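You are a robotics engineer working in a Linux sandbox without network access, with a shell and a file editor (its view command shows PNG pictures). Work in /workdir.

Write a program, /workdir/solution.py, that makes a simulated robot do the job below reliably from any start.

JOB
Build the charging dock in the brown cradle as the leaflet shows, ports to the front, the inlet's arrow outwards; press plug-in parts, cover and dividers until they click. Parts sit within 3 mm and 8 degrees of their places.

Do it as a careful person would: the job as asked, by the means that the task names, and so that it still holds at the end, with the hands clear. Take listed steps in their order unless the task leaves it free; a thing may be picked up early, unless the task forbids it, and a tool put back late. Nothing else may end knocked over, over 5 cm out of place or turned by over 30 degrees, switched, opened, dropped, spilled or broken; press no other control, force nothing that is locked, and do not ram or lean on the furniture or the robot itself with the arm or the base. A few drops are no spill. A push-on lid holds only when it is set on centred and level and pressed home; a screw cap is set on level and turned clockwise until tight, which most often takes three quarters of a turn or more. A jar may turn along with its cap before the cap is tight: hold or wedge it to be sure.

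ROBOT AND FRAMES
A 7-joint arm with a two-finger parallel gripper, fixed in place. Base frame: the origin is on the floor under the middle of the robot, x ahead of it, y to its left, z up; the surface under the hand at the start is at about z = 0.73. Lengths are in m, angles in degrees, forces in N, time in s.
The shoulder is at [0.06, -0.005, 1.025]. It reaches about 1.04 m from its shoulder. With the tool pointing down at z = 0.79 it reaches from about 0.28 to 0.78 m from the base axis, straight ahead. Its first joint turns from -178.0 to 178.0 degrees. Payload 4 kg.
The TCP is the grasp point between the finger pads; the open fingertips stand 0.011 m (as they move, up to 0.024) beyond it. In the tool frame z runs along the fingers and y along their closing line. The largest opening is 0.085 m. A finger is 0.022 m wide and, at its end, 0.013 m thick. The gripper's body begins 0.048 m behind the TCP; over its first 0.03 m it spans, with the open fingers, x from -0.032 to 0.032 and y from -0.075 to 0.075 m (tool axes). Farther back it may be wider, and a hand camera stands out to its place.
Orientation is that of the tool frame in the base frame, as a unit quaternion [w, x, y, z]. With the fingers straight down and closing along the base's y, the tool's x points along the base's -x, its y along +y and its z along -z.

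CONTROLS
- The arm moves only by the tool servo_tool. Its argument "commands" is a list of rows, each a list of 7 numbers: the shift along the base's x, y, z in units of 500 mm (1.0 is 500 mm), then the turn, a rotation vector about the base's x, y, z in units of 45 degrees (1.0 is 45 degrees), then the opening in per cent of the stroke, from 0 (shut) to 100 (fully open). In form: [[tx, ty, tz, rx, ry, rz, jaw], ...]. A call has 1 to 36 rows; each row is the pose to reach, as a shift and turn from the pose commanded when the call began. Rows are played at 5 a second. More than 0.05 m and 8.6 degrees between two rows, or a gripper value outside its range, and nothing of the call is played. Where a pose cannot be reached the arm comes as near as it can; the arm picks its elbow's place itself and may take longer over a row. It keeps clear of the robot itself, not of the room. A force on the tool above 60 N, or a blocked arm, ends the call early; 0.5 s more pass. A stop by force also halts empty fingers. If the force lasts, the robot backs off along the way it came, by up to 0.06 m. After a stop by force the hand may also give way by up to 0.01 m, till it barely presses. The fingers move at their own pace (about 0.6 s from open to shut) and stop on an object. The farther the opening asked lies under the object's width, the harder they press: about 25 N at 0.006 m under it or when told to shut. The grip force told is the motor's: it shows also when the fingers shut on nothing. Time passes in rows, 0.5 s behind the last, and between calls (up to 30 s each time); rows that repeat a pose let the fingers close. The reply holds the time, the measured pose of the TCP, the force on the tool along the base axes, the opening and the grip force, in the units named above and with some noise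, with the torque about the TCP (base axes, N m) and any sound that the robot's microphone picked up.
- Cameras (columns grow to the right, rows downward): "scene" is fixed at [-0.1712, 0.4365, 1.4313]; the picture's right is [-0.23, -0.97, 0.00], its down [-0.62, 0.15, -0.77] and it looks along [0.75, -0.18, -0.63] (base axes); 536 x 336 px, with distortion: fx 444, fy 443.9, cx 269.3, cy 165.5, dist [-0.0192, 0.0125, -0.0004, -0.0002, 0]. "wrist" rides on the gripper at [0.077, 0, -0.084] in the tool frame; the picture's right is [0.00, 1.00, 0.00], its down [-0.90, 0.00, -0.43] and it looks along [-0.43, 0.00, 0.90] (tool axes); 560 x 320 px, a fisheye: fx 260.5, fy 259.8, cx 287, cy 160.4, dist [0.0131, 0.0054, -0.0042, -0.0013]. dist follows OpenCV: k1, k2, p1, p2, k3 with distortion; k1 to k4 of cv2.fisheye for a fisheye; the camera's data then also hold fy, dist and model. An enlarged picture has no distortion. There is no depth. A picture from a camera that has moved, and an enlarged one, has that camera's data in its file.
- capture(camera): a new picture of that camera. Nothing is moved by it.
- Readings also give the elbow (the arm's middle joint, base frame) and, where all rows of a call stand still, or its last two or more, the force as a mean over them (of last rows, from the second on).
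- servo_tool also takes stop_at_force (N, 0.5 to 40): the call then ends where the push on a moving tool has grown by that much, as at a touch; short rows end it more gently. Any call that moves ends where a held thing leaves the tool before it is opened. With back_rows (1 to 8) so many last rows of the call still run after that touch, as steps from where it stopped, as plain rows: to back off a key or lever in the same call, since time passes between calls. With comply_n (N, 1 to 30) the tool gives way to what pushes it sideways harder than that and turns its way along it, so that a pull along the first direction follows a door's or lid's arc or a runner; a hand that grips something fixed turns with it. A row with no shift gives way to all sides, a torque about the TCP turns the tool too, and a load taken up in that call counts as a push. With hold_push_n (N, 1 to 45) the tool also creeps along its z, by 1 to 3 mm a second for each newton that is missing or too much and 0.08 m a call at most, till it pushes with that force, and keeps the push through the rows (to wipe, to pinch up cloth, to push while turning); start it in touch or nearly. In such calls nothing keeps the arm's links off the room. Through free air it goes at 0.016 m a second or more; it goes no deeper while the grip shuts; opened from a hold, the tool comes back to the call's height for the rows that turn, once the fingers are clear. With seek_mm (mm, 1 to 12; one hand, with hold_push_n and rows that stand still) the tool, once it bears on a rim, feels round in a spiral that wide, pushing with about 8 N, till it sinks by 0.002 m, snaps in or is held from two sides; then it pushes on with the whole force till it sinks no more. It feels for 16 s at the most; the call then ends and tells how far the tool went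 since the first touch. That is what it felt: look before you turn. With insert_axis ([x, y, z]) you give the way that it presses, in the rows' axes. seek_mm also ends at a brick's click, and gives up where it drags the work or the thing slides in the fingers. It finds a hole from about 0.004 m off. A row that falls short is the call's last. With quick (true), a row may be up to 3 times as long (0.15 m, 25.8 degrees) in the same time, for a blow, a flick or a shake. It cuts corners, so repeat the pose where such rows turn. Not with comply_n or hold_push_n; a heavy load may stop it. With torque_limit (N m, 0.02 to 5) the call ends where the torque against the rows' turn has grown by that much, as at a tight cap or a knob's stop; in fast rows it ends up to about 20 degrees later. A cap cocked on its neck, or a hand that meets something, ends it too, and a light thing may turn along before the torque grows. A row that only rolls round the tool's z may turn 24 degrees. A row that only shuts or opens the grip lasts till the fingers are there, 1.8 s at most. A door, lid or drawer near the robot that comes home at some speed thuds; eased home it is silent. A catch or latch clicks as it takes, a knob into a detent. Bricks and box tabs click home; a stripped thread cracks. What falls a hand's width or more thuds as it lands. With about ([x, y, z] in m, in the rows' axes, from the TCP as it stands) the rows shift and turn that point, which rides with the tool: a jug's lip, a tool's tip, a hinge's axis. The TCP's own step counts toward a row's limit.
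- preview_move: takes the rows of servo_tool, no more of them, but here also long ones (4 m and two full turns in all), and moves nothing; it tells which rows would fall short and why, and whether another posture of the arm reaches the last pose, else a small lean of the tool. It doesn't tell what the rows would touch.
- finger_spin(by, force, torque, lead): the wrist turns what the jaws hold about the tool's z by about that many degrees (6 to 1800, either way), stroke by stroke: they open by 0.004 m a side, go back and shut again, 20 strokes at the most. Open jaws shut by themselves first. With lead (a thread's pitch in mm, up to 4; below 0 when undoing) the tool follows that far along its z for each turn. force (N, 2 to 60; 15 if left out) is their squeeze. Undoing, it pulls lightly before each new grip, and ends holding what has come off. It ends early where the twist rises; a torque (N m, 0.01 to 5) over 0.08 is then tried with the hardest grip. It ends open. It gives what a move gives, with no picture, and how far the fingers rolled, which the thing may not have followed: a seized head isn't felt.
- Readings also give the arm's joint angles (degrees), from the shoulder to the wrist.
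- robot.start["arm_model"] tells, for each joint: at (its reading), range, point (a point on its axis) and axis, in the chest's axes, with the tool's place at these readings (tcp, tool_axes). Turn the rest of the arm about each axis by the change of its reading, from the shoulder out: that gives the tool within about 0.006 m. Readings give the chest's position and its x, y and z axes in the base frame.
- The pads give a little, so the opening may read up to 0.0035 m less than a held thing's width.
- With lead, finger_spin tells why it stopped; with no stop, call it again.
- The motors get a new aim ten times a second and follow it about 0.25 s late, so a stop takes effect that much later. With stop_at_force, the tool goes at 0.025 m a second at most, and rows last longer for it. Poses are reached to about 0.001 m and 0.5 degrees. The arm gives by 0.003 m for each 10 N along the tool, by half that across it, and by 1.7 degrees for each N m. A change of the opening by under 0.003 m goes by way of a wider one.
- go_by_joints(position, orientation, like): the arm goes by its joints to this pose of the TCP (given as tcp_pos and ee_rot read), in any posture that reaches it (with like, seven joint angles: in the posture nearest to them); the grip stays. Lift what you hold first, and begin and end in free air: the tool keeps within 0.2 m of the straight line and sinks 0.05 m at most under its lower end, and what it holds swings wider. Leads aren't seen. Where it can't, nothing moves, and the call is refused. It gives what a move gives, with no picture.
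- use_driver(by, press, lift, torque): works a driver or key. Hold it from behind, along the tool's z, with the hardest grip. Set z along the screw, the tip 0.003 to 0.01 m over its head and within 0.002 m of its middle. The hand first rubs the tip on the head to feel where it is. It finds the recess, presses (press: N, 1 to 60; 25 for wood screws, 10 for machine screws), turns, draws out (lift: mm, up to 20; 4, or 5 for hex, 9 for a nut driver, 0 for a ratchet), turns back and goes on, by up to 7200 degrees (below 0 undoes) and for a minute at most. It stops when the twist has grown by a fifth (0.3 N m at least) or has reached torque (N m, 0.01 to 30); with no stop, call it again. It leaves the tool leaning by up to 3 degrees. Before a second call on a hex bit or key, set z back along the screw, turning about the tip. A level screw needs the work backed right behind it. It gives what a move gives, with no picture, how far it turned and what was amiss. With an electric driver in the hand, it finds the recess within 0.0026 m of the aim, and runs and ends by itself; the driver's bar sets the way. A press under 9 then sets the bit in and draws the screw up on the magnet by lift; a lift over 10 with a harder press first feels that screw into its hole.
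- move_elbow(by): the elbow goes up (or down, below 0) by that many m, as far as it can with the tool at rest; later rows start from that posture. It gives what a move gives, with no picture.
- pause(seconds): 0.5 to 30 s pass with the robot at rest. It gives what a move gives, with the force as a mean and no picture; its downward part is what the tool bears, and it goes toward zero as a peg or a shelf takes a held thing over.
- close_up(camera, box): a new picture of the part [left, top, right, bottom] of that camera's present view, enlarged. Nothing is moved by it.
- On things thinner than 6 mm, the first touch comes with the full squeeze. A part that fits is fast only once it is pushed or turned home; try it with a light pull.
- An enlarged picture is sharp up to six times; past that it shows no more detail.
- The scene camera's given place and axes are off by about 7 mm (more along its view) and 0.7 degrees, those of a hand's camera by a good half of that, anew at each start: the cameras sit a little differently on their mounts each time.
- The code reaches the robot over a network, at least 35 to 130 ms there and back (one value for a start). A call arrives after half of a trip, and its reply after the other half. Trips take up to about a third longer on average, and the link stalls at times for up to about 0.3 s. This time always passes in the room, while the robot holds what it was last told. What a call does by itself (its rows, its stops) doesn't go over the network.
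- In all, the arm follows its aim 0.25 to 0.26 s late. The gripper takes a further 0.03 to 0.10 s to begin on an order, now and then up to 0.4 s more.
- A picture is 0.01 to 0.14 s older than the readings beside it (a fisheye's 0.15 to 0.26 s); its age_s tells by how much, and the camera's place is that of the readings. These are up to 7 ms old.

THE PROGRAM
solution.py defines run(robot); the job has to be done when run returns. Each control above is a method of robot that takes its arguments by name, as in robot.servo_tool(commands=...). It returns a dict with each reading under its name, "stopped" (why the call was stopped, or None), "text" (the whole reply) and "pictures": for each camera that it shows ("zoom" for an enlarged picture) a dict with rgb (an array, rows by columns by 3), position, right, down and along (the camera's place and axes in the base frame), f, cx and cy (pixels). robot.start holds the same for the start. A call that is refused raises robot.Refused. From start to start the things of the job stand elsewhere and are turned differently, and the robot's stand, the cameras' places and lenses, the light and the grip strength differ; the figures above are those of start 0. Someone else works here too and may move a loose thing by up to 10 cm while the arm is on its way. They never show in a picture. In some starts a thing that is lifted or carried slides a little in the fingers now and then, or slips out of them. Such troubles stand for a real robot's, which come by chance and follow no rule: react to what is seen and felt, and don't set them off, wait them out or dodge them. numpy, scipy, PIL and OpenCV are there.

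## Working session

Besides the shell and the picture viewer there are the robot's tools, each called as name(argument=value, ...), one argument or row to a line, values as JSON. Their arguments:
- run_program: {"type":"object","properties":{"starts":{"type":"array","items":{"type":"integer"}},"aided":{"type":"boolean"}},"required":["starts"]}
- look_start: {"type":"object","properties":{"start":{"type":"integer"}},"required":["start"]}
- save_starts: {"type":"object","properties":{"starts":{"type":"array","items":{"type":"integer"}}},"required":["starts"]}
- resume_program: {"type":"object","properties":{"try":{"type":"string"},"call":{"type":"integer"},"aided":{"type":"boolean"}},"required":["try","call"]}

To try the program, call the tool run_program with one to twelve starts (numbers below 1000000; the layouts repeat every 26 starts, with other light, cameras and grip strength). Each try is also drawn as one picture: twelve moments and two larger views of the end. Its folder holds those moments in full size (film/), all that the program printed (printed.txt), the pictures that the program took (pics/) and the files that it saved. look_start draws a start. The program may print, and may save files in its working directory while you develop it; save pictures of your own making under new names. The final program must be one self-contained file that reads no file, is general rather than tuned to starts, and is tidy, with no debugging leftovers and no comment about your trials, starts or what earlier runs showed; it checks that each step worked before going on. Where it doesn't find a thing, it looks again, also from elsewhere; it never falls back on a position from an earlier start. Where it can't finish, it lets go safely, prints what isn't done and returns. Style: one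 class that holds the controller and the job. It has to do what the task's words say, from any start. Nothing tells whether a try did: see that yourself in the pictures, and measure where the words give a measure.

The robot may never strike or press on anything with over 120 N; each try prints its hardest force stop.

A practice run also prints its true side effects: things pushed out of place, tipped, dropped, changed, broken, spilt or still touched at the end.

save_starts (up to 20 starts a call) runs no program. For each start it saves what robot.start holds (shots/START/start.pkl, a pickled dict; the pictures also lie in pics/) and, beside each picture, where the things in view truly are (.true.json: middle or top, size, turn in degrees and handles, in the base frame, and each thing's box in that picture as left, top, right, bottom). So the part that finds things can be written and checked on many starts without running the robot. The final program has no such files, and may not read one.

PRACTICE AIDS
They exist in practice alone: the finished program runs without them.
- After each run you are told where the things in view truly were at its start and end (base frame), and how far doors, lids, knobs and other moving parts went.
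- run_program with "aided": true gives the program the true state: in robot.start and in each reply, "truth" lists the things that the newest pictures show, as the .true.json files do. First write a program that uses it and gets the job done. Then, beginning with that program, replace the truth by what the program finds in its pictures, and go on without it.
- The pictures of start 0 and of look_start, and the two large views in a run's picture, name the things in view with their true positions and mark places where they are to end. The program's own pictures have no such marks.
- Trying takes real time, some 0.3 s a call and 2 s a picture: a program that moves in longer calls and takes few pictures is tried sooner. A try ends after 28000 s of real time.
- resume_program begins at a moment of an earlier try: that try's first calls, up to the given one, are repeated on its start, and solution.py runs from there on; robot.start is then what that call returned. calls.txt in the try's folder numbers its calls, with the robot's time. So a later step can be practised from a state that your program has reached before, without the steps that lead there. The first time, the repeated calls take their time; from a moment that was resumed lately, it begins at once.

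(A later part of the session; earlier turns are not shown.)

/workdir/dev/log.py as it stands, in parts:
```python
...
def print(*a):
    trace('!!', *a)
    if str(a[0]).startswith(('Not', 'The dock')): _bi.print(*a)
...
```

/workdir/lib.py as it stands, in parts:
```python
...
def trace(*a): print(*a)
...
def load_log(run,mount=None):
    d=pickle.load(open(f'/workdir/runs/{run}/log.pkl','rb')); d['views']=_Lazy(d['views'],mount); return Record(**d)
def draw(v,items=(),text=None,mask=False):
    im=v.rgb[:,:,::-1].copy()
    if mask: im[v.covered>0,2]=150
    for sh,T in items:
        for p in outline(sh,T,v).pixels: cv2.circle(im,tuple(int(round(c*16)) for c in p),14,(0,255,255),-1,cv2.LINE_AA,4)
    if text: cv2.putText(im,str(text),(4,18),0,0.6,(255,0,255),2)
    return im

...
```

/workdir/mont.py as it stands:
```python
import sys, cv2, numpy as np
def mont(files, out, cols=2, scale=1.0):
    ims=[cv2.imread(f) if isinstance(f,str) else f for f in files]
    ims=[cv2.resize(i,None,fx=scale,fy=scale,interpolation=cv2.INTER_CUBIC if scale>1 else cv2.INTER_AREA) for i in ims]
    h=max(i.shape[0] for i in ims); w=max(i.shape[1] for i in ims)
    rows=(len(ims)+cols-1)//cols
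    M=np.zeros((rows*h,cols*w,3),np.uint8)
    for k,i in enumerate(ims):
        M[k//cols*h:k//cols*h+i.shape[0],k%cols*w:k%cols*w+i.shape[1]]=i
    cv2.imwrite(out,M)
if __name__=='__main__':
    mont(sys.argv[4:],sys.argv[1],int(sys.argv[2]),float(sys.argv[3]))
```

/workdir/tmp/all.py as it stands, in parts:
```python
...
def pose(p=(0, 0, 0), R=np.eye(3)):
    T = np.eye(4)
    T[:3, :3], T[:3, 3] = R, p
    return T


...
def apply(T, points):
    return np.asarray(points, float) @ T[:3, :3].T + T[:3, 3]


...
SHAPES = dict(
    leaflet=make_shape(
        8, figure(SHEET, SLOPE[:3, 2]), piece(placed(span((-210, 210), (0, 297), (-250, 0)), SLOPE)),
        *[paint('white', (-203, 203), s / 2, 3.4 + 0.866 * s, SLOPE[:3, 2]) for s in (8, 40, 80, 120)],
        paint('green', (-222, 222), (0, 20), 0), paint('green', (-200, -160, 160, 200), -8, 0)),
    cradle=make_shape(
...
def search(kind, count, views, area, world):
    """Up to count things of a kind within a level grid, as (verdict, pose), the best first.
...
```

```bash
cd /workdir; cat > brief.py <<'EOF'
import sys,re
run=sys.argv[1]; t0=float(sys.argv[2]); t1=float(sys.argv[3]) if len(sys.argv)>3 else 1e9
for l in open(f'runs/{run}/trace.txt'):
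    try: t=float(l.split()[0])
    except: print(l[:200],end=''); continue
    if not t0<=t<=t1 or re.search(r' (slide|refit|tray 0\.|hover|calibrated)',l) and not re.search('SLID|verdict 0\.[0-5]',l): continue
    l=re.sub(r'; the commanded pose.*|the arm was stopped on its way: | real \d+| off \(.*| margins|  #| servo| at| F \d(?= )','',l.rstrip()).replace('is not where it was; looking round.','gone')
    print(re.sub(' +',' ',l)[:130])
EOF
python3 brief.py 024_start4 380 1500 2>/dev/null | head -150
```

```text
 407 gripped wall width 2.9 for 3.0
 412 DROP wall [-100. -28. 91.]
 416 !! Trouble: dropped
 416 === step 3 wall call 205
 417 !! The wall has slipped out.
 430 inspect wall 0.82 lead -0.00
 447 inspect wall 0.91 lead -0.00
 447 plan wall > None rough cost 17.2 w 48.4 [1.7 3. ] tilts 18 18
 498 gripped wall width 46.6 for 48.4
 510 236 stop3 [-0.7 -0.3 -0.8] w 46.6 touch
 513 put wall (-1.0 0.5 -0.0 | 0.1 0.0 0.0)
 526 inspect wall 0.86 lead -0.00
 526 plan wall > tray cost 16.9 w 46.0 [6. 6.] tilts 45 45
 567 253 stop2.5 False w 57.7 touch
 573 gripped wall width 46.2 for 46.0
 590 265 stop3 [-0.8 0.9 9. ] w 46.2 touch
 594 268 stop3 [-0.9 0.8 9.1] w 46.2 touch
 599 271 stop3 [ 0.3 -0.6 0.2] w 46.2 touch
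 602 put wall (-0.7 0.4 0.2 | 0.4 0.1 0.2)
 621 inspect wall 0.93 lead -0.00
 621 plan wall > case cost 1.6 w 3.0 [6. 6.] tilts 0 0
 637 gripped wall width 2.6 for 3.0
 646 297 stop4 [-0.4 -0.3 0.4] w 2.6 touch
 650 put wall (-0.1 -0.6 0.4 | -0.1 0.0 -0.3)
 656 after wall (-0.4 -0.7 0.0 | 0.0 -0.0 -0.0) 0.79 0.89 lead 0.00 view 51
 656 === step 13 cover call 302
 666 inspect cover 0.95 lead 0.11
 666 plan cover > case cost 2.0 w 58.0 [6. 6.] tilts 0 0
 682 gripped cover width 58.1 for 58.0
 689 DROP cover [104. -50. 101.]
 694 !! Trouble: dropped
 694 === step 13 cover call 324
 695 !! The cover has slipped out.
 705 inspect cover 0.85 lead 0.21
 716 inspect cover 0.86 lead 0.19
 716 plan cover > case cost 2.0 w 58.0 [6. 6.] tilts 26 0
 744 gripped cover width 58.0 for 58.0
 754 slide [-0.7 -0.5 10.8] tilt 2 SLID view 60
 755 354 stop4 [ 0.2 0.7 17.6] w 58.0 touch
 760 slide [-0.4 0.1 11. ] tilt 1 SLID view 61
 763 360 stop4 [-0.3 -0.7 11.5] w 58.0 touch snap
 764 put cover (0.4 -1.0 11.5 | -0.5 -0.2 -0.1)
 769 after cover (-0.4 -0.7 0.0 | 0.0 0.0 -0.1) 0.89 0.82 lead 0.00 view 62
 769 === step 14 divider call 365
 784 inspect divider 0.76 lead -0.00
 784 plan divider > cover cost 1.6 w 5.0 [6. 6.] tilts 1 0
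 800 gripped divider width 4.8 for 5.0
 805 DROP divider [-64. -69. 122.]
 809 !! Trouble: dropped
 809 === step 14 divider call 387
 810 !! The divider has slipped out.
 821 inspect divider 0.61 lead 0.00
 832 inspect divider 0.71 lead 0.00
 846 inspect divider 0.80 lead -0.00
 846 plan divider > cover cost 1.4 w 5.0 [6. 6.] tilts 7 0
 869 gripped divider width 4.9 for 5.0
 873 DROP divider [-64. -31. 129.]
 878 !! Trouble: dropped
 878 === step 14 divider call 421
 879 !! The divider has slipped out.
 895 inspect divider 0.00
 895 !! The divider gone
 925 found near divider 0.02 [427. 396. 764.]
 985 found blue 0.80 [475. 240. 738.]
 985 found divider 0.76 [395. 431. 764.]
 985 found divider 0.50 [391. 431. 758.]
1010 inspect divider 0.80 lead 0.00
1024 inspect divider 0.83 lead -0.00
1024 plan divider > cover cost 1.6 w 5.0 [6. 6.] tilts 1 0
1042 gripped divider width 5.2 for 5.0
1047 DROP divider [ 3. -73. 120.]
1052 !! Trouble: dropped
1052 === step 14 divider call 502
1053 !! The divider has slipped out.
1077 inspect divider 0.39
1077 !! The divider gone
1106 found near divider 0.47 [368. 472. 749.]
1165 found divider 0.61 [391. 428. 769.]
1165 found divider 0.43 [512. 377. 764.]
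1183 inspect divider 0.59 lead 0.00
1194 inspect divider 0.70 lead 0.00
1209 inspect divider 0.83 lead 0.00
1209 plan divider > cover cost 1.6 w 5.0 [6. 6.] tilts 1 0
1226 gripped divider width 4.8 for 5.0
1231 DROP divider [-52. -28. 136.]
1236 !! Trouble: dropped
1236 === step 14 divider call 591
1237 !! The divider has slipped out.
1247 inspect divider 0.62 lead 0.00
1255 inspect divider 0.69 lead -0.00
1270 inspect divider 0.61 lead -0.00
1278 inspect divider 0.65 lead 0.00
1278 plan divider > cover cost 9.8 w 5.0 [6. 6.] tilts 14 75
1296 gripped divider width 4.9 for 5.0
1336 630 stop4 [ 0. -0.2 4. ] w 4.9 touch
1338 631 stop10 [ 0. -0.2 3.7] w 4.9 touch
1340 632 stop16 [-0.1 0.3 3.7] w 4.9 touch
1346 635 hold16 seek4 [ 1.3 -1.6 0.2] F 12 w 5.3
1370 641 stop4 [0.7 1.4 1. ] w 4.7 touch
1372 642 stop10 [0.2 1.5 0.7] w 4.7 touch
1381 647 hold16 seek4 [ 5.6 4.9 -5.1] F 12 w 4.7
1417 661 hold16 seek4 [ 3.6 3. -6.8] w 4.7
1437 !! Trouble: the divider would not go into the cover
1437 === step 14 divider call 662
1438 !! Trouble: there is no place to put the divider down
1438 === step 14 divider call 663
1444 !! Trouble: there is no place to put the divider down
1444 === step 14 divider call 664
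1451 !! Trouble: there is no place to put the divider down
1451 === step 14 divider call 665
1456 !! Trouble: there is no place to put the divider down
1463 !! Trouble: there is no place to put the divider down
1469 !! Trouble: there is no place to put the divider down
1469 669 stop3 [ 6.3 -0.5 -2.2] w 4.7 touch
1495 !! Not fitted: divider, divider, divider, divider
1495 end cpu 493 MB 259
```

```bash
cd /workdir; python3 brief.py 024_start10 60 3000 | grep -v "=== step\|Trouble: dropped\|slipped out\|gripped\|after\| put " | head -130
```

```text
 61 found cover 0.95 [593. 164. 748.]
 61 found case 0.87 [381. 590. 738.]
 61 found board 0.85 [694. 247. 739.]
 61 found blue 0.84 [279. 413. 738.]
 61 found blue 0.84 [186. 498. 738.]
 61 found blue 0.71 [580. 396. 746.]
 61 found orange 0.81 [560. 415. 746.]
 61 found orange 0.60 [548. 340. 738.]
 61 found fuse 0.83 [249. 565. 743.]
 61 found inlet 0.86 [468. 695. 743.]
 61 found fan 0.91 [442. 215. 745.]
 61 found sink 0.84 [317. 348. 744.]
 61 found sink 0.79 [353. 303. 744.]
 61 found wall 0.91 [333. 494. 751.]
 61 found divider 0.85 [499. 327. 765.]
 61 found divider 0.84 [399. 427. 765.]
 61 found divider 0.83 [432. 394. 765.]
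 61 found divider 0.78 [466. 361. 765.]
 103 inspect orange 0.81 lead 0.23
 103 plan orange > tray cost 11.9 w 18.0 [1.7 6. ] tilts 35 45
 146 slide [0.7 0.2 1.2] tilt 4 SLID view 16
 148 68 stop3 [-0.2 -0. 6.4] w 18.0 touch
 152 71 stop3 [0.8 0.5 6.6] w 18.0 touch
 156 74 stop3 [-0.2 -1.2 6. ] w 18.0 touch
 160 77 stop3 [0.8 0.6 6.2] w 18.0 touch
 164 80 stop3 [-1.2 -1.3 0.6] w 18.0 touch
 185 inspect blue 0.79 lead 0.29
 185 plan blue > tray cost 12.0 w 18.0 [3. 6.] tilts 48 30
 218 109 stop3 [-0.6 0.3 0.6] w 18.3 touch
 237 inspect case 0.88 lead 0.11
 237 plan case > cradle cost 2.7 w 53.4 [6. 6.] tilts 0 0
 253 DROP case [-62. 0. 86.]
 266 inspect case 0.83 lead 0.11
 278 inspect case 0.87 lead 0.09
 278 plan case > cradle cost 2.6 w 53.4 [6. 6.] tilts 0 0
 310 163 stop4 [-0.3 0.5 -0.3] w 53.6 touch
 326 inspect board 0.89 lead 0.80
 326 plan board > case cost 4.4 w 20.5 [6. 6.] tilts 0 0
 358 191 stop4 [ 0.6 0.4 -0.4] w 19.9 touch
 380 inspect wall 0.95 lead 0.00
 380 plan wall > case cost 1.5 w 3.0 [6. 6.] tilts 1 0
 400 DROP wall [-178. -80. 97.]
 417 inspect wall 0.88 lead 0.00
 429 inspect wall 0.87 lead -0.00
 429 plan wall > tray cost 17.2 w 46.0 [6. 6.] tilts 45 45
 460 238 stop2.5 False w 57.7 touch
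 478 slide [-0.5 0.7 1. ] tilt 179 SLID view 44
 481 252 stop3 [0.4 0.6 9.2] w 45.1 touch
 485 255 stop3 [-0.2 0.8 9.6] w 45.7 touch
 489 258 stop3 [ 0.5 -0.6 9.7] w 45.2 touch
 494 261 stop3 [-0.8 1.2 9.7] w 45.9 touch
 498 264 stop3 [ 0.8 -0.9 7.1] w 0.1 the held thing left the tool
 503 !! Trouble: the wall is no longer in the hand
 518 inspect wall 0.88 lead 0.00
 530 inspect wall 0.89 lead 0.00
 530 plan wall > tray cost 17.6 w 46.0 [1.7 6. ] tilts 45 45
 576 287 stop2.5 [-48.6 45.4 -6.1] w 50.0 touch
 596 slide [ 1.3 -0.1 0.2] tilt 180 SLID view 50
 598 299 stop3 [0.2 0. 0.7] w 45.9 touch
 617 inspect wall 0.93 lead 0.00
 617 plan wall > case cost 1.6 w 3.0 [6. 6.] tilts 1 0
 643 DROP wall [-106. -30. 97.]
 660 inspect wall 0.79 lead 0.00
 670 inspect wall 0.92 lead -0.00
 670 plan wall > case cost 1.5 w 3.0 [6. 6.] tilts 1 0
 698 slide [-0.1 0.4 -1.2] tilt 180 SLID view 59
 700 356 stop4 [ 0.5 -0.5 -0.9] w 2.6 touch
 720 inspect cover 0.96 lead 0.11
 720 plan cover > case cost 1.3 w 58.0 [6. 6.] tilts 0 0
 749 DROP cover [ 21. -15. 85.]
 763 inspect cover 0.85 lead 0.10
 780 inspect cover 0.90 lead 0.17
 802 inspect orange 0.70 lead -0.04
 817 inspect orange 0.68 lead 0.07
 839 inspect divider 0.85 lead 0.00
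 839 plan divider > tray cost 6.4 w 5.0 [6. 6.] tilts 0 0
 861 434 stop3 [0.1 0. 0.2] w 5.2 touch
 875 inspect cover 0.91 lead 0.19
 896 inspect orange 0.72 lead 0.02
 910 inspect orange 0.72 lead 0.02
 923 inspect orange 0.72 lead 0.02
 945 inspect divider 0.79 lead -0.00
 945 plan divider > None cost 22.1 w 34.0 [6. 6.] tilts 15 75
 966 !! Trouble: the fingers did not close well on the divider
 979 inspect cover 0.91 lead 0.19
1004 inspect orange 0.77 lead 0.02
1022 inspect orange 0.77 lead 0.02
1034 inspect orange 0.77 lead 0.02
1054 inspect divider 0.80 lead 0.00
1054 plan divider > tray cost 6.4 w 5.0 [6. 6.] tilts 0 0
1078 523 stop3 [-0.1 -0.1 -0.4] w 5.1 touch
1092 inspect cover 0.91 lead 0.19
1114 inspect orange 0.72 lead 0.02
1129 inspect orange 0.72 lead 0.02
1140 inspect orange 0.72 lead 0.02
1160 inspect divider 0.79 lead 0.00
1160 plan divider > None cost 22.6 w 34.0 [6. 6.] tilts 14 75
1186 !! Trouble: the fingers did not close well on the divider
1199 inspect cover 0.91 lead 0.19
1219 inspect orange 0.78 lead 0.02
1238 inspect orange 0.78 lead 0.02
1250 inspect orange 0.78 lead 0.02
1271 inspect divider 0.90 lead 0.00
1271 plan divider > None cost 25.7 w 34.0 [6. 6.] tilts 1 75
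1298 !! Trouble: the fingers did not close well on the divider
1312 inspect cover 0.90 lead 0.18
1333 inspect orange 0.69 lead 0.03
1347 inspect orange 0.69 lead 0.02
1359 inspect orange 0.69 lead 0.02
1379 inspect divider 0.85 lead 0.00
1379 plan divider > None cost 26.3 w 34.0 [6. 6.] tilts 2 75
1408 !! Trouble: the fingers did not close well on the divider
1420 inspect cover 0.86 lead 0.18
1438 inspect orange 0.63 lead -0.01
1458 inspect orange 0.62 lead 0.03
1468 inspect orange 0.62 lead 0.03
1487 inspect divider 0.91 lead -0.00
1487 plan divider > None rough cost 9.6 w 18.7 [6. 6.] tilts 0 0
1520 693 stop3 [ 0.2 0.2 -0.2] w 5.3 touch
1534 inspect cover 0.91 lead 0.19
1555 inspect orange 0.56 lead 0.10
1568 inspect orange 0.59 lead 0.11
1577 inspect orange 0.59 lead 0.08
1595 inspect divider 0.82 lead 0.00
1595 plan divider > None cost 21.2 w 46.0 [1.7 6. ] tilts 2 75
1640 741 stop3 [0.4 0.9 0.4] w 45.9 touch
1668 inspect cover 0.91 lead 0.18
1668 plan cover > case cost 4.8 w 58.0 [6. 6.] tilts 38 15
1695 DROP cover [ 16. -30. 118.]
1731 inspect cover 0.38/workdir/brief.py:6: SyntaxWarning: invalid escape sequence '\.'
  if not t0<=t<=t1 or re.search(r' (slide|refit|tray 0\.|hover|calibrated)',l) and not re.search('SLID|verdict 0\.[0-5]',l): continue
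```

```bash
cd /workdir; sed -i "s/re.search('SLID/re.search(r'SLID/" brief.py; python3 brief.py 024_start10 1730 3000 | grep -v "=== step\|Trouble: dropped\|slipped out\|gripped\|after\| put " | head -30; echo; python3 brief.py 024_start9 100 3000 | grep -v "=== step\|Trouble: dropped\|slipped out\|gripped\|after\| put " | head -150
```

```text
1731 inspect cover 0.38
1731 !! The cover gone
1758 found near cover 0.35 [611. 299. 764.]
1817 found cover 0.41 [529. 389. 790.]
1817 found blue 0.76 [350. 397. 751.]
1817 found orange 0.76 [262. 482. 751.]
1817 found divider 0.81 [403. 423. 765.]
1817 found divider 0.74 [549. 230. 757.]
1817 found divider 0.62 [498. 322. 770.]
1817 !! Trouble: the cover was not found
1900 found orange 0.42 [840. 197. 743.]
1900 !! Trouble: the cover was not found
1965 found cover 0.31 [410. 303. 779.]
1965 found orange 0.00 [566. 307. 737.]
1965 !! Trouble: the cover was not found
1977 !! Not fitted: cover, divider, divider, divider, divider
1977 end cpu 637 MB 298

 109 inspect fan 0.87 lead 0.00
 109 plan fan > None cost 6.5 w 10.0 [6. 6.] tilts 1 0
 135 62 stop3 [ 0.1 0.6 -0.1] w 10.5 touch
 165 inspect sink 0.54 lead -0.00
 174 inspect sink 0.49
 174 !! The sink gone
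 199 found near sink 0.57 [494. 444. 747.]
 229 inspect sink 0.43
 310 found sink 0.69 [420. 247. 745.]
 329 inspect sink 0.92 lead -0.00
 329 plan sink > None cost 6.8 w 18.0 [6. 6.] tilts 0 0
 358 155 stop3 [-0.4 -0. 0.5] w 17.9 touch
 375 inspect blue 0.84 lead 0.29
 375 plan blue > None cost 12.6 w 18.0 [3. 6.] tilts 4 15
 411 182 stop3 [-0.6 0.5 -0.7] w 18.0 touch
 427 inspect orange 0.91 lead 0.16
 427 plan orange > tray cost 6.9 w 18.0 [6. 6.] tilts 1 0
 438 hover orange verdict 0.00 change (0.0 0.0 0.0 | -0.0 -0.0 -0.0) view 46
 438 !! Trouble: the orange has moved
 452 inspect orange 0.91 lead 0.33
 452 plan orange > tray cost 11.0 w 18.0 [1.7 6. ] tilts 50 30
 502 refused [ 45.5 31.1 -3.9 102.3 -115.6 -59.1 57.7] [ 50. 32. -1. 92. -60. 18. 26.] [438. 592. 998.]
 522 230 stop3 [-0.2 -0.3 0.4] w 18.1 touch
 537 inspect case 0.87 lead 0.12
 537 plan case > cradle cost 3.0 w 53.4 [6. 6.] tilts 0 0
 566 255 stop4 [-0.1 0.5 -0.3] w 53.2 touch
 585 inspect board 0.92 lead 0.85
 585 plan board > case cost 6.4 w 20.5 [6. 3.] tilts 15 15
 609 DROP board [53. -6. 93.]
 630 inspect board 0.83 lead 0.90
 641 inspect board 0.85 lead 0.79
 641 plan board > case cost 4.2 w 20.5 [6. 6.] tilts 0 0
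 665 311 stop4 [ 1.2 0.3 -0.1] w 19.7 touch
 688 inspect wall 0.92 lead 0.00
 688 plan wall > case cost 1.6 w 3.0 [6. 6.] tilts 0 0
 708 DROP wall [-123. -49. 97.]
 726 inspect wall 0.67 lead 0.00
 738 inspect wall 0.82 lead -0.00
 747 inspect wall 0.86 lead -0.00
 747 plan wall > case cost 1.6 w 3.0 [6. 6.] tilts 1 0
 775 slide [ 0.1 -0.3 -0.4] tilt 180 SLID view 75
 778 373 stop4 [-0.1 0.3 -0.8] w 2.5 touch
 798 inspect cover 0.94 lead 0.10
 798 plan cover > case cost 1.3 w 58.0 [6. 6.] tilts 0 0
 833 403 stop4 [-0.3 0.5 1.7] w 58.0 touch
 835 404 stop10 [-0.5 0.1 0.3] w 58.0 touch snap
 856 inspect divider 0.81 lead -0.00
 856 plan divider > cover cost 1.6 w 5.0 [6. 6.] tilts 0 0
 876 DROP divider [-48. -83. 116.]
 892 inspect divider 0.74 lead -0.00
 904 inspect divider 0.75 lead -0.00
 904 plan divider > cover cost 1.5 w 5.0 [6. 6.] tilts 1 0
 926 DROP divider [-53. -67. 122.]
 944 inspect divider 0.62 lead -0.00
 954 inspect divider 0.74 lead -0.00
 974 inspect divider 0.71 lead -0.00
 974 plan divider > cover cost 1.6 w 5.0 [6. 6.] tilts 3 0
 996 DROP divider [-61. -24. 135.]
1025 inspect divider 0.32
1025 !! The divider gone
1052 found near divider 0.42 [573. 346. 773.]
1118 found divider 0.29 [587. 371. 773.]
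1118 !! Trouble: the divider was not found
1139 inspect divider 0.82 lead 0.00
1139 plan divider > cover cost 1.5 w 5.0 [6. 6.] tilts 0 0
1164 574 stop4 [-0.3 -0. 0.7] w 4.6 touch snap
1185 inspect divider 0.86 lead 0.00
1185 plan divider > cover cost 1.6 w 5.0 [6. 6.] tilts 0 0
1212 605 stop4 [ 0.4 0.3 10.5] w 5.4 touch
1213 606 hold8 seek3 [ 0.2 -3.4 10.5] w 5.4
1230 607 hold16 seek4 [ 0.5 -2.9 10.4] w 5.4
1253 613 stop4 [-0.3 0.4 10.6] w 5.4 touch
1254 614 hold8 seek3 [-0.8 -3.2 10.1] w 5.4
1272 615 hold16 seek4 [-1. -3. 10.] w 5.4
1294 621 stop4 [-0.1 0.7 10.1] w 5.4 touch
1295 622 hold8 seek3 [-0.7 -3. 9.9] w 5.4
1312 623 hold16 seek4 [-0.5 -2.8 9.8] w 5.4
1332 !! Trouble: the divider would not go into the cover
1340 632 stop3 [ 0.1 0.1 -1.6] w 5.4 touch
1357 inspect divider 0.89 lead -0.00
1357 plan divider > cover cost 1.5 w 5.0 [6. 6.] tilts 1 0
1382 659 stop4 [ 0.8 0.7 11.5] w 5.3 touch
1384 660 hold8 seek3 [ 0.4 -3. 11.4] w 5.3
1401 661 hold16 seek4 [ 0.7 -2.7 11.3] w 5.3
1422 666 stop4 [ 0.7 0.7 11.4] w 5.3 touch
1424 667 hold8 seek3 [ 0.2 -3.1 11. ] w 5.3
1441 668 hold16 seek4 [ 0.5 -2.8 10.9] w 5.3
1462 673 stop4 [-0.9 -0.1 11.1] w 5.3 touch
1463 674 hold8 seek3 [-2. -3.6 10.9] w 5.3
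1481 675 hold16 seek4 [-2.2 -3.1 10.8] w 5.3
1500 !! Trouble: the divider would not go into the cover
1508 684 stop3 [-0.1 -0.2 -0.6] w 5.3 touch
1524 inspect divider 0.86 lead 0.00
1524 plan divider > cover cost 1.6 w 5.0 [6. 6.] tilts 2 0
1548 710 stop4 [-0.1 0.4 11.5] w 4.8 touch
1550 711 hold8 seek3 [-1. -3.3 11.2] w 4.8
1567 712 hold16 seek4 [-0.9 -3.4 11. ] w 4.8
1589 718 stop4 [-0.3 -0.9 11.4] w 4.8 touch
1591 719 hold8 seek3 [-1.7 -4.2 10.9] w 4.8
1608 720 hold16 seek4 [-1.9 -3.9 10.7] w 4.8
1630 726 stop4 [-1. -0. 10.9] w 4.8 touch
1632 727 hold8 seek3 [-1.1 -3.4 10.6] w 4.8
1649 728 hold16 seek4 [-0.9 -2.9 10.4] w 4.8
1668 !! Trouble: the divider would not go into the cover
1677 737 stop3 [ 0.3 0.2 -1.1] w 4.8 touch
1693 inspect divider 0.87 lead -0.00
1693 plan divider > cover cost 1.6 w 5.0 [6. 6.] tilts 1 0
1721 764 stop4 [ 0.5 0.4 11.7] w 4.6 touch
1722 765 hold8 seek3 [-0.6 -3. 11.4] w 4.6
1740 766 hold16 seek4 [-0.3 -2.9 11.2] w 4.6
1761 771 stop4 [ 0.2 0.2 11.3] w 4.6 touch
1762 772 hold8 seek3 [ 0.2 -3.6 11.1] w 4.6
1780 773 hold16 seek4 [-0.1 -3.4 11. ] w 4.6
1802 779 stop4 [-0.8 0.3 11. ] w 4.6 touch
1804 780 hold8 seek3 [-0.8 -2.7 10.8] w 4.6
1821 781 hold16 seek4 [-0.4 -2.3 10.7] w 4.6
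1840 !! Trouble: the divider would not go into the cover
1849 790 stop3 [ 0.2 0. -1. ] w 4.6 touch
1865 inspect divider 0.92 lead 0.00
1865 plan divider > cover cost 1.6 w 5.0 [6. 6.] tilts 2 0
1891 816 stop4 [ 0.2 -0.2 11.4] w 5.2 touch
1892 817 hold8 seek3 [-0.9 -3.5 11.1] w 5.2
1910 818 hold16 seek4 [-0.7 -3.7 10.9] w 5.2
1932 824 stop4 [ 0.8 -0.1 11.1] w 5.2 touch
1934 825 hold8 seek3 [ 0.2 -3.3 10.8] w 5.2
1951 826 hold16 seek4 [ 0.2 -3.2 10.7] w 5.2
1973 832 stop4 [ 0.7 0.3 10.9] w 5.2 touch
1975 833 hold8 seek3 [ 0.3 -2.9 10.6] w 5.2
1992 834 hold16 seek4 [ 0.4 -2.7 10.4] w 5.2
2011 !! Trouble: the divider would not go into the cover
2020 843 stop3 [-0.6 0.2 -0.8] w 5.2 touch
2035 inspect divider 0.89 lead -0.00
2035 plan divider > cover cost 1.6 w 5.0 [6. 6.] tilts 0 0
2059 869 stop4 [-0.2 0.7 11.8] w 5.2 touch
2061 870 hold8 seek3 [-1.1 -2.8 11.7] w 5.2
2078 871 hold16 seek4 [-1. -2.5 11.5] w 5.2
2101 877 stop4 [-0.1 0.2 11.6] w 5.2 touch
2102 878 hold8 seek3 [-0.5 -3.6 11.5] w 5.2
2119 879 hold16 seek4 [-0.5 -3.4 11.3] w 5.2
2142 885 stop4 [-0.2 -0.6 11.5] w 5.2 touch
2143 886 hold8 seek3 [-1. -3.7 11.2] w 5.2
2160 887 hold16 seek4 [-1.2 -3.3 11.1] w 5.2
2180 !! Trouble: the divider would not go into the cover
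2188 896 stop3 [-0.3 0.1 -0.3] w 5.2 touch
2204 inspect divider 0.90 lead 0.00
2204 plan divider > cover cost 1.7 w 5.0 [6. 6.] tilts 2 0
2228 922 stop4 [ 0.6 0.9 11.3] w 4.8 touch
2230 923 hold8 seek3 [ 0.1 -2.8 10.8] w 4.8
2247 924 hold16 seek4 [ 0.2 -2.7 10.4] w 4.8
2269 930 stop4 [ 0.4 0.5 10.6] w 4.8 touch
```

```bash
cd /workdir; cat > vt.py <<'EOF'
# views by time: vt.py cols scale RUN:t,t,t ... (the last view up to each time)
from lib import *
ims=[]
for a in sys.argv[3:]:
    run,nums=a.split(':'); run=run if '_' in run else os.environ.get('B','024')+'_start'+run; d=load_log(run); ts=np.array([l['t'] for l in d.views.L])
    for t in map(float,nums.split(',')):
        n=int(np.searchsorted(ts,t+0.6)-1); v=d.views[n]; nxt=d.views.L[min(n+1,len(ts)-1)]
        items=[(SHAPES[k],T) for k,T in v.log.get('items') or []]
        if not items: items=[(SHAPES[k],T) for k,T,s in nxt['things'] if T is not None and k not in('leaflet','cradle') and np.linalg.norm(apply(T,SHAPES[k].middle)-v.log['point'])<45]
        if os.environ.get('PLAIN'): items=[]
        ims.append(cv2.resize(draw(v,items,run.split('start')[1]+':%d t%d'%(n,t)),(512,512)))
mont(ims,'tmp/a.png',int(sys.argv[1]),float(sys.argv[2]))
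EOF
python3 vt.py 4 0.65 10:780,817,945,1731 4:846,895,1077,1278,1333,1367 16:280,408
```

```text
(no output)
```

View /workdir/tmp/a.png

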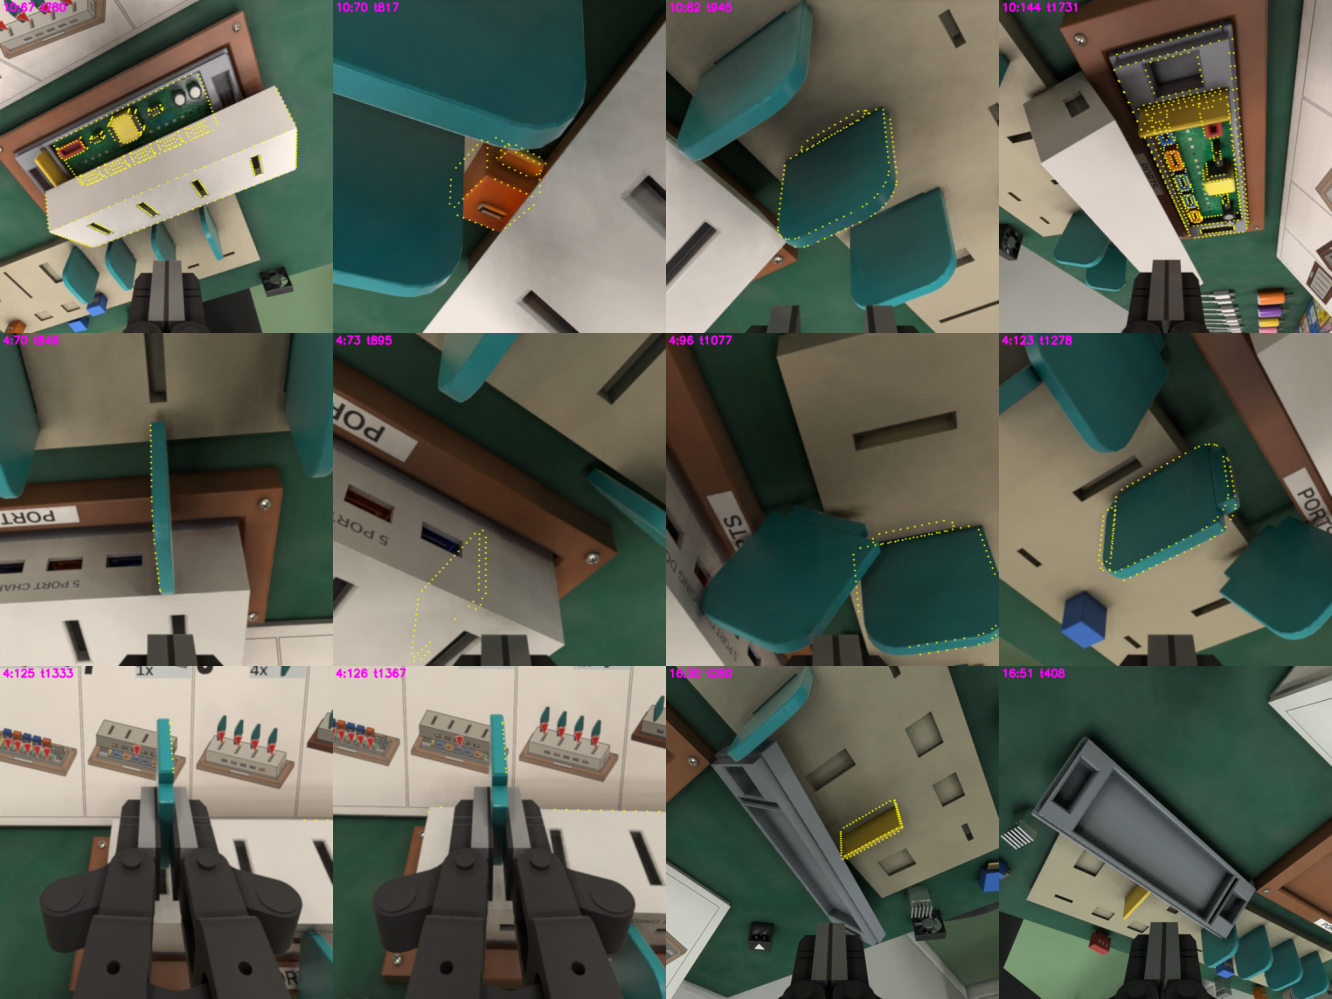

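```bash
cd /workdir; wc -l src/*.py; cat src/10_geom.py src/15_arm.py src/20_shapes.py
```

```text
   147 src/10_geom.py
   119 src/15_arm.py
    69 src/20_shapes.py
   143 src/25_models.py
   167 src/30_edges.py
   326 src/35_find.py
   119 src/40_grips.py
   491 src/60_job.py
   333 src/70_handle.py
  1914 total
import functools
import itertools
from types import SimpleNamespace as Record

import cv2
import numpy as np
from scipy import ndimage
from scipy.spatial.transform import Rotation

cv2.setNumThreads(1)


# ---------------------------------------------------------------- geometry

def turn(axis, degrees):
    """Rotation matrix about axis 0, 1 or 2."""
    c, s = np.cos(np.radians(degrees)), np.sin(np.radians(degrees))
    i, j = (axis + 1) % 3, (axis + 2) % 3
    R = np.eye(3)
    R[i, i], R[i, j], R[j, i], R[j, j] = c, -s, s, c
    return R


def pose(p=(0, 0, 0), R=np.eye(3)):
    T = np.eye(4)
    T[:3, :3], T[:3, 3] = R, p
    return T


def flat(x, y, z=0.0, yaw=0.0):
    """A level pose."""
    return pose((x, y, z), turn(2, yaw))


def inverse(T):
    return pose(-T[:3, :3].T @ T[:3, 3], T[:3, :3].T)


def apply(T, points):
    return np.asarray(points, float) @ T[:3, :3].T + T[:3, 3]


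def shifted(T, d):
    return pose(T[:3, 3] + d, T[:3, :3])


def rotation(vector):
    """Rotation matrix of a rotation vector in degrees."""
    return Rotation.from_rotvec(vector, degrees=True).as_matrix()


def rotation_vector(R):
    return Rotation.from_matrix(R).as_rotvec(degrees=True)


def angle_between(A, B):
    return np.degrees(np.arccos(np.clip((np.sum(A[:3, :3] * B[:3, :3]) - 1) / 2, -1, 1)))


def yaw_of(T):
    return np.degrees(np.arctan2(T[1, 0], T[0, 0]))


def tilt_of(T):
    return np.degrees(np.arccos(np.clip(T[2, 2], -1, 1)))


def wrapped(degrees):
    return (degrees + 180) % 360 - 180


def dot(a, b):
    return np.einsum('...i,...i', a, b)


def length(v):
    return np.sqrt(dot(v, v))


def unit(v):
    return v / np.maximum(length(v), 1e-9)[..., None]


# A set of boxes is an array of rows: middle (3), half sizes (3), axes (3 x 3, row by row).

SIGNS = np.array(list(itertools.product((-1.0, 1.0), repeat=3)))
NO_BOXES = np.zeros((0, 15))


def box(middle, size, R=np.eye(3)):
    return np.concatenate([middle, np.divide(size, 2), np.ravel(R)])[None]


def placed(boxes, T):
    """Boxes moved by a pose; or each of several sets of boxes moved by its own pose."""
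    R = T[..., None, :3, :3]
    middles, axes = (R @ boxes[..., :3, None])[..., 0] + T[..., None, :3, 3], R @ boxes[..., 6:].reshape(*boxes.shape[:-1], 3, 3)
    return np.concatenate([middles, boxes[..., 3:6], axes.reshape(*boxes.shape[:-1], 9)], -1)


def grown(boxes, by):
    return np.hstack([boxes[:, :3], boxes[:, 3:6] + by, boxes[:, 6:]])


def corners(boxes):
    axes = boxes[:, 6:].reshape(-1, 3, 3)
    return boxes[:, None, :3] + (SIGNS * boxes[:, None, 3:6]) @ axes.transpose(0, 2, 1)


def gaps(first, second, far=25.0):
    """For each of the first boxes, its distance from the second ones by separating axes; below 0 where they overlap."""
    least = np.full(len(first), float(far))
    spans = [(np.abs(b[:, 6:].reshape(-1, 3, 3)) @ b[:, 3:6, None])[..., 0] for b in (first, second)]
    for other, reach in zip(second, spans[1]):
        near = np.nonzero((np.abs(first[:, :3] - other[:3]) - spans[0] - reach).max(1) < least)[0]
        if len(near):
            A, B = first[near, 6:].reshape(-1, 3, 3).transpose(0, 2, 1), other[6:].reshape(3, 3).T
            across = np.cross(A[:, :, None], B).reshape(-1, 9, 3)
            across = np.where(np.linalg.norm(across, axis=2, keepdims=True) > 0.05, unit(across), A[:, :1])
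            axes = np.concatenate([A, np.broadcast_to(B, A.shape), across], 1)
            room = (np.abs(axes @ (first[near, :3] - other[:3])[..., None])
                    - np.abs(axes @ A.transpose(0, 2, 1)) @ first[near, 3:6, None] - np.abs(axes @ B.T) @ other[3:6, None])
            least[near] = np.minimum(least[near], room.max((1, 2)))
    return least


def gap(first, second, far=25.0):
    """The least distance between two sets of boxes."""
    return gaps(*sorted((first, second), key=len, reverse=True), far).min(initial=far)


def hidden(points, eye, boxes):
    """Which points have one of the boxes between them and the eye."""
    if not len(points):
        return np.zeros(0, bool)
    axes = boxes[:, 6:].reshape(-1, 3, 3)
    start = np.einsum('bi,bij->jb', eye - boxes[:, :3], axes)[..., None]

    def crossed(these, ends, margin):
        way, half = axes[these].transpose(2, 0, 1) @ (ends - eye).T + 1e-9, boxes[these, 3:6].T[..., None] + margin
        a, b = (-half - start[:, these]) / way, (half - start[:, these]) / way
        enter, leave = np.minimum(a, b).max(0), np.maximum(a, b).min(0)
        return (enter < leave) & (enter < 1) & (leave > 0)

    middle = points.mean(0, keepdims=True)
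    near = crossed(slice(None), middle, length(points - middle).max())[:, 0]
    return crossed(near, points, 0).any(0)


# ---------------------------------------------------------------- arm and hand

UPPER_ARM, FOREARM, WRIST_TO_TCP = 420.8, 314.3, 309.5
SWIVELS = np.array([0.0, 12, -12, 25, -25, 40, -40])
CAMERA_AXES = np.array([[0, 1, 0], [-0.9019, 0, -0.4319], [-0.4319, 0, 0.9019]]).T
CAMERA_ON_TOOL = pose((77, 0, -84), Rotation.from_matrix(CAMERA_AXES).as_matrix())
STROKE = 85.0


def turns(axis, degrees):
    """Rotation matrices about axis 0, 1 or 2, for an array of angles."""
    c, s = np.cos(np.radians(degrees)), np.sin(np.radians(degrees))
    i, j = (axis + 1) % 3, (axis + 2) % 3
    R = np.zeros(np.shape(degrees) + (3, 3))
    R[..., axis, axis], R[..., i, i], R[..., i, j], R[..., j, i], R[..., j, j] = 1, c, -s, s, c
    return R


def pointing(heading, pitch):
    """The tool's axes, with the camera behind it and the fingers pitched from straight down towards the heading."""
    return turn(2, heading) @ turn(1, -pitch) @ np.diag([-1.0, 1, -1])


def tool_at(arm, q):
    """The tool's pose at these joint angles, leaving out the links' small sideways offsets."""
    upper = turn(2, q[0]) @ turn(1, q[1])
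    lower = upper @ turn(2, -q[2]) @ turn(1, q[3])
    R = lower @ turn(2, -q[4]) @ turn(1, q[5]) @ turn(2, 180 - q[6])
    return pose(arm.shoulder + UPPER_ARM * upper[:, 2] + FOREARM * lower[:, 2] + WRIST_TO_TCP * R[:, 2], R)


def postures(arm, tools, spare=5):
    """Joint angles for tool poses, one set for each elbow swivel and wrist flip, and the strain of each set.

    The strain is infinite unless all joints have so many degrees to spare and the arm stays ahead of the camera's mast.
    """
    tools = np.reshape(tools, (-1, 4, 4))
    wrist = tools[:, :3, 3] - WRIST_TO_TCP * tools[:, :3, 2] - arm.shoulder
    reach = np.linalg.norm(wrist, axis=1)

    def angle(cosine):
        return np.degrees(np.arccos(np.clip(cosine, -1, 1)))

    def euler(R):
        return (np.degrees(np.arctan2(R[..., 1, 2], R[..., 0, 2])), angle(R[..., 2, 2]),
                -np.degrees(np.arctan2(R[..., 2, 1], -R[..., 2, 0])))

    elbow = angle((reach ** 2 - UPPER_ARM ** 2 - FOREARM ** 2) / (2 * UPPER_ARM * FOREARM))[:, None]
    inner = angle((UPPER_ARM ** 2 + reach ** 2 - FOREARM ** 2) / (2 * UPPER_ARM * reach))[:, None]
    line = turns(2, np.degrees(np.arctan2(wrist[:, 1], wrist[:, 0]))) @ turns(1, angle(wrist[:, 2] / reach))
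    upper = line[:, None] @ turns(2, SWIVELS) @ turns(1, -inner)
    hand = (upper @ turns(1, elbow)).swapaxes(-1, -2) @ tools[:, None, :3, :3] @ turn(2, 180)
    q = np.stack([*euler(upper), elbow + 0 * SWIVELS, *euler(hand)], -1) * (1, 1, 1, 1, -1, 1, 1)
    q = np.concatenate([q, wrapped(q * (1, 1, 1, 1, 1, -1, 1) + (0, 0, 0, 0, 180, 0, 180))], 1)
    room = np.minimum(q - arm.limits[:, 0], arm.limits[:, 1] - q)
    room[..., 3] = np.minimum(q[..., 3] - 10, arm.limits[3, 1] - q[..., 3])
    ahead = np.tile(np.minimum(UPPER_ARM * upper[..., 0, 2], wrist[:, :1]), 2) + arm.shoulder[0]
    room = np.concatenate([room, np.abs(q[..., 5:6]) - 6, np.abs(q[..., 1:2]), 5 + ahead[..., None] / 4], -1)
    strain = np.maximum(20 - room, 0).sum(-1) / 15 + np.tile(np.abs(SWIVELS), 2) / 40 + np.abs(q[..., 4]) / 150
    fit = (room.min(-1) > spare) & (np.hypot(wrist[:, 0], wrist[:, 1]) > 205 + 5 * spare)[:, None]
    return q, np.where(fit, strain, np.inf)


def strain_of(arm, tools):
    """How hard it is to hold each pose; infinite where it is out of reach."""
    return postures(arm, tools)[1].min(1)


def tip_of(opening):
    """How far the fingertips stand beyond the TCP."""
    return 24.2 - 57.15 + np.sqrt(57.15 ** 2 - (opening / 2 - 6.2) ** 2)


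def span(x, y, z):
    """A box from its ranges."""
    return box(np.mean([x, y, z], 1), np.abs(np.diff([x, y, z])[:, 0]))


WRIST = np.vstack([span((-32, 32), (-40, 40), (-100, -48)), span((-45, 45), (-46, 46), (-360, -98)),
                   span((38, 99), (-18, 18), (-130, -84)), span((-55, -30), (-25, 25), (-123, -82)),
                   span((38, 80), (-48, 48), (-170, -135))])


def finger_boxes(opening, shut_to=None):
    """The room that the fingers and their links take while they go from one opening to a smaller one."""
    shut_to = opening if shut_to is None else shut_to
    a, b, tip, back = shut_to / 2, opening / 2, max(tip_of(shut_to), tip_of(opening)), tip_of(opening)
    links = span((-20, 20), (-63 - 0.3 * b, 63 + 0.3 * b), (-100, -42))
    return np.vstack([span((-wide, wide), (side * a, side * outer), depth) for side in (-1, 1)
                      for wide, outer, depth in ((11, b + 8, (tip - 6, tip)), (11, b + 13.5, (back - 38, tip - 5)),
                                                 (20, b + 33, (back - 50, tip - 37)),
                                                 (20, 50 + 0.6 * b, (-48, tip - 46)))] + [links])


def hand_boxes(opening, shut_to=None):
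    return np.vstack([finger_boxes(opening, shut_to), WRIST])


def camera_of(picture):
    axes = np.array([picture['right'], picture['down'], picture['along']]).T
    return pose(1000 * np.array(picture['position']), Rotation.from_matrix(axes).as_matrix())


def outlook(point, heading, slant, distance, up):
    """The tool's pose for looking at a point, so that it lies some degrees above the picture's middle."""
    R = pointing(heading, slant + up - np.degrees(np.arccos(CAMERA_ON_TOOL[2, 2])))
    return pose(point - distance * pointing(heading, slant)[:, 2] - R @ CAMERA_ON_TOOL[:3, 3], R)


def drawn_back(tools):
    """The tool's poses with its fingers just clear of what they would grip."""
    return tools @ flat(0, 0, -28)


def hovering(tools):
    """The tool's poses from which it goes to a grip."""
    return flat(0, 0, 18) @ drawn_back(tools)


# ---------------------------------------------------------------- shapes
# A shape is made of pieces, each with boxes, edges and spots.
# An edge is (start, end, normal of one face, normal of the other face, radius of its rounding).
# A spot is (point, normal, colour, weight); with a weight below 0 it must not have that colour.

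def piece(boxes=NO_BOXES, edges=(), spots=()):
    return Record(boxes=boxes, edges=list(edges), spots=list(spots))


def block(x, y, length, width, z0, z1, radius=0.0, edges='all', solid=True):
    """An upright box, with 'all' its edges, those 'above' its foot, its 'top' ones or 'none'."""
    middle, size, E = np.array([x, y, (z0 + z1) / 2]), np.array([length, width, z1 - z0], float), np.eye(3)
    half, lines = size / 2 - radius, []
    for k, a, b in itertools.product(range(3), (-1, 1), (-1, 1)):
        first, second = a * E[(k + 1) % 3], b * E[(k + 2) % 3]
        if (first + second)[2] >= {'all': -1, 'above': 0, 'top': 1, 'none': 2}[edges]:
            at = middle + half * (first + second)
            lines.append((at - half * E[k], at + half * E[k], first, second, radius))
    return piece(box(middle, size) if solid else NO_BOXES, lines)


def solid(x, y, z):
    return piece(span(x, y, z))


def figure(points, normal=(0, 0, 1)):
    """A closed line on a face."""
    points, normal = np.array(points, float), np.array(normal, float)
    return piece(edges=[(a, b, normal, normal, 0.0) for a, b in zip(points, np.roll(points, -1, 0))])


def rim(x, y, length, width, z):
    """The edge of a pocket or label on a level face."""
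    return figure([(x + a * length / 2, y + b * width / 2, z) for a, b in ((-1, -1), (1, -1), (1, 1), (-1, 1))])


def paint(colour, xs, ys, zs, normal=(0, 0, 1), weight=1.0):
    """A grid of spots."""
    return piece(spots=[(p, normal, colour, weight) for p in itertools.product(*map(np.atleast_1d, (xs, ys, zs)))])


def coat(colour, length, width, z0, z1, inset=1.5, count=3):
    """Spots on all faces of an upright box."""
    ends, spots = np.array([(-length / 2, length / 2), (-width / 2, width / 2), (z0, z1)]), []
    for k, side in itertools.product(range(3), (0, 1)):
        grid = [[ends[i, side]] if i == k else np.linspace(*(ends[i] + (inset, -inset)), count) for i in range(3)]
        spots += paint(colour, *grid, normal=np.eye(3)[k] * (2 * side - 1)).spots
    return piece(spots=spots)


def make_shape(spacing, *pieces, skin=None):
    """Boxes, spots, and points about every spacing mm along the edges; skin is the colour of the first piece."""
    rows = []
    for number, part in enumerate(pieces):
        for a, b, first, second, radius in part.edges:
            steps = length(b - a) / spacing
            count = max(1, int(round(min(steps, 4 * np.sqrt(steps)))))
            rows += [[*(a + (b - a) * (i + 1) / (count + 1)), *unit(b - a), *first, *second, radius, number]
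                     for i in range(count)]
    rows, boxes = np.array(rows), np.vstack([p.boxes for p in pieces])
    spots, normals, colours, weights = map(np.array, zip(*itertools.chain(*(p.spots for p in pieces))))
    hull = corners(boxes).reshape(-1, 3)
    low, high = hull.min(0), hull.max(0)
    return Record(points=rows[:, :3], along=rows[:, 3:6], faces=rows[:, 6:12].reshape(-1, 2, 3), radius=rows[:, 12],
                  spots=spots.astype(float), normals=normals.astype(float), colours=colours, weights=weights,
                  boxes=boxes, hull=hull, middle=(low + high) / 2, size=high - low, skin=skin,
                  body=np.nonzero(rows[:, 13] == 0)[0])
```

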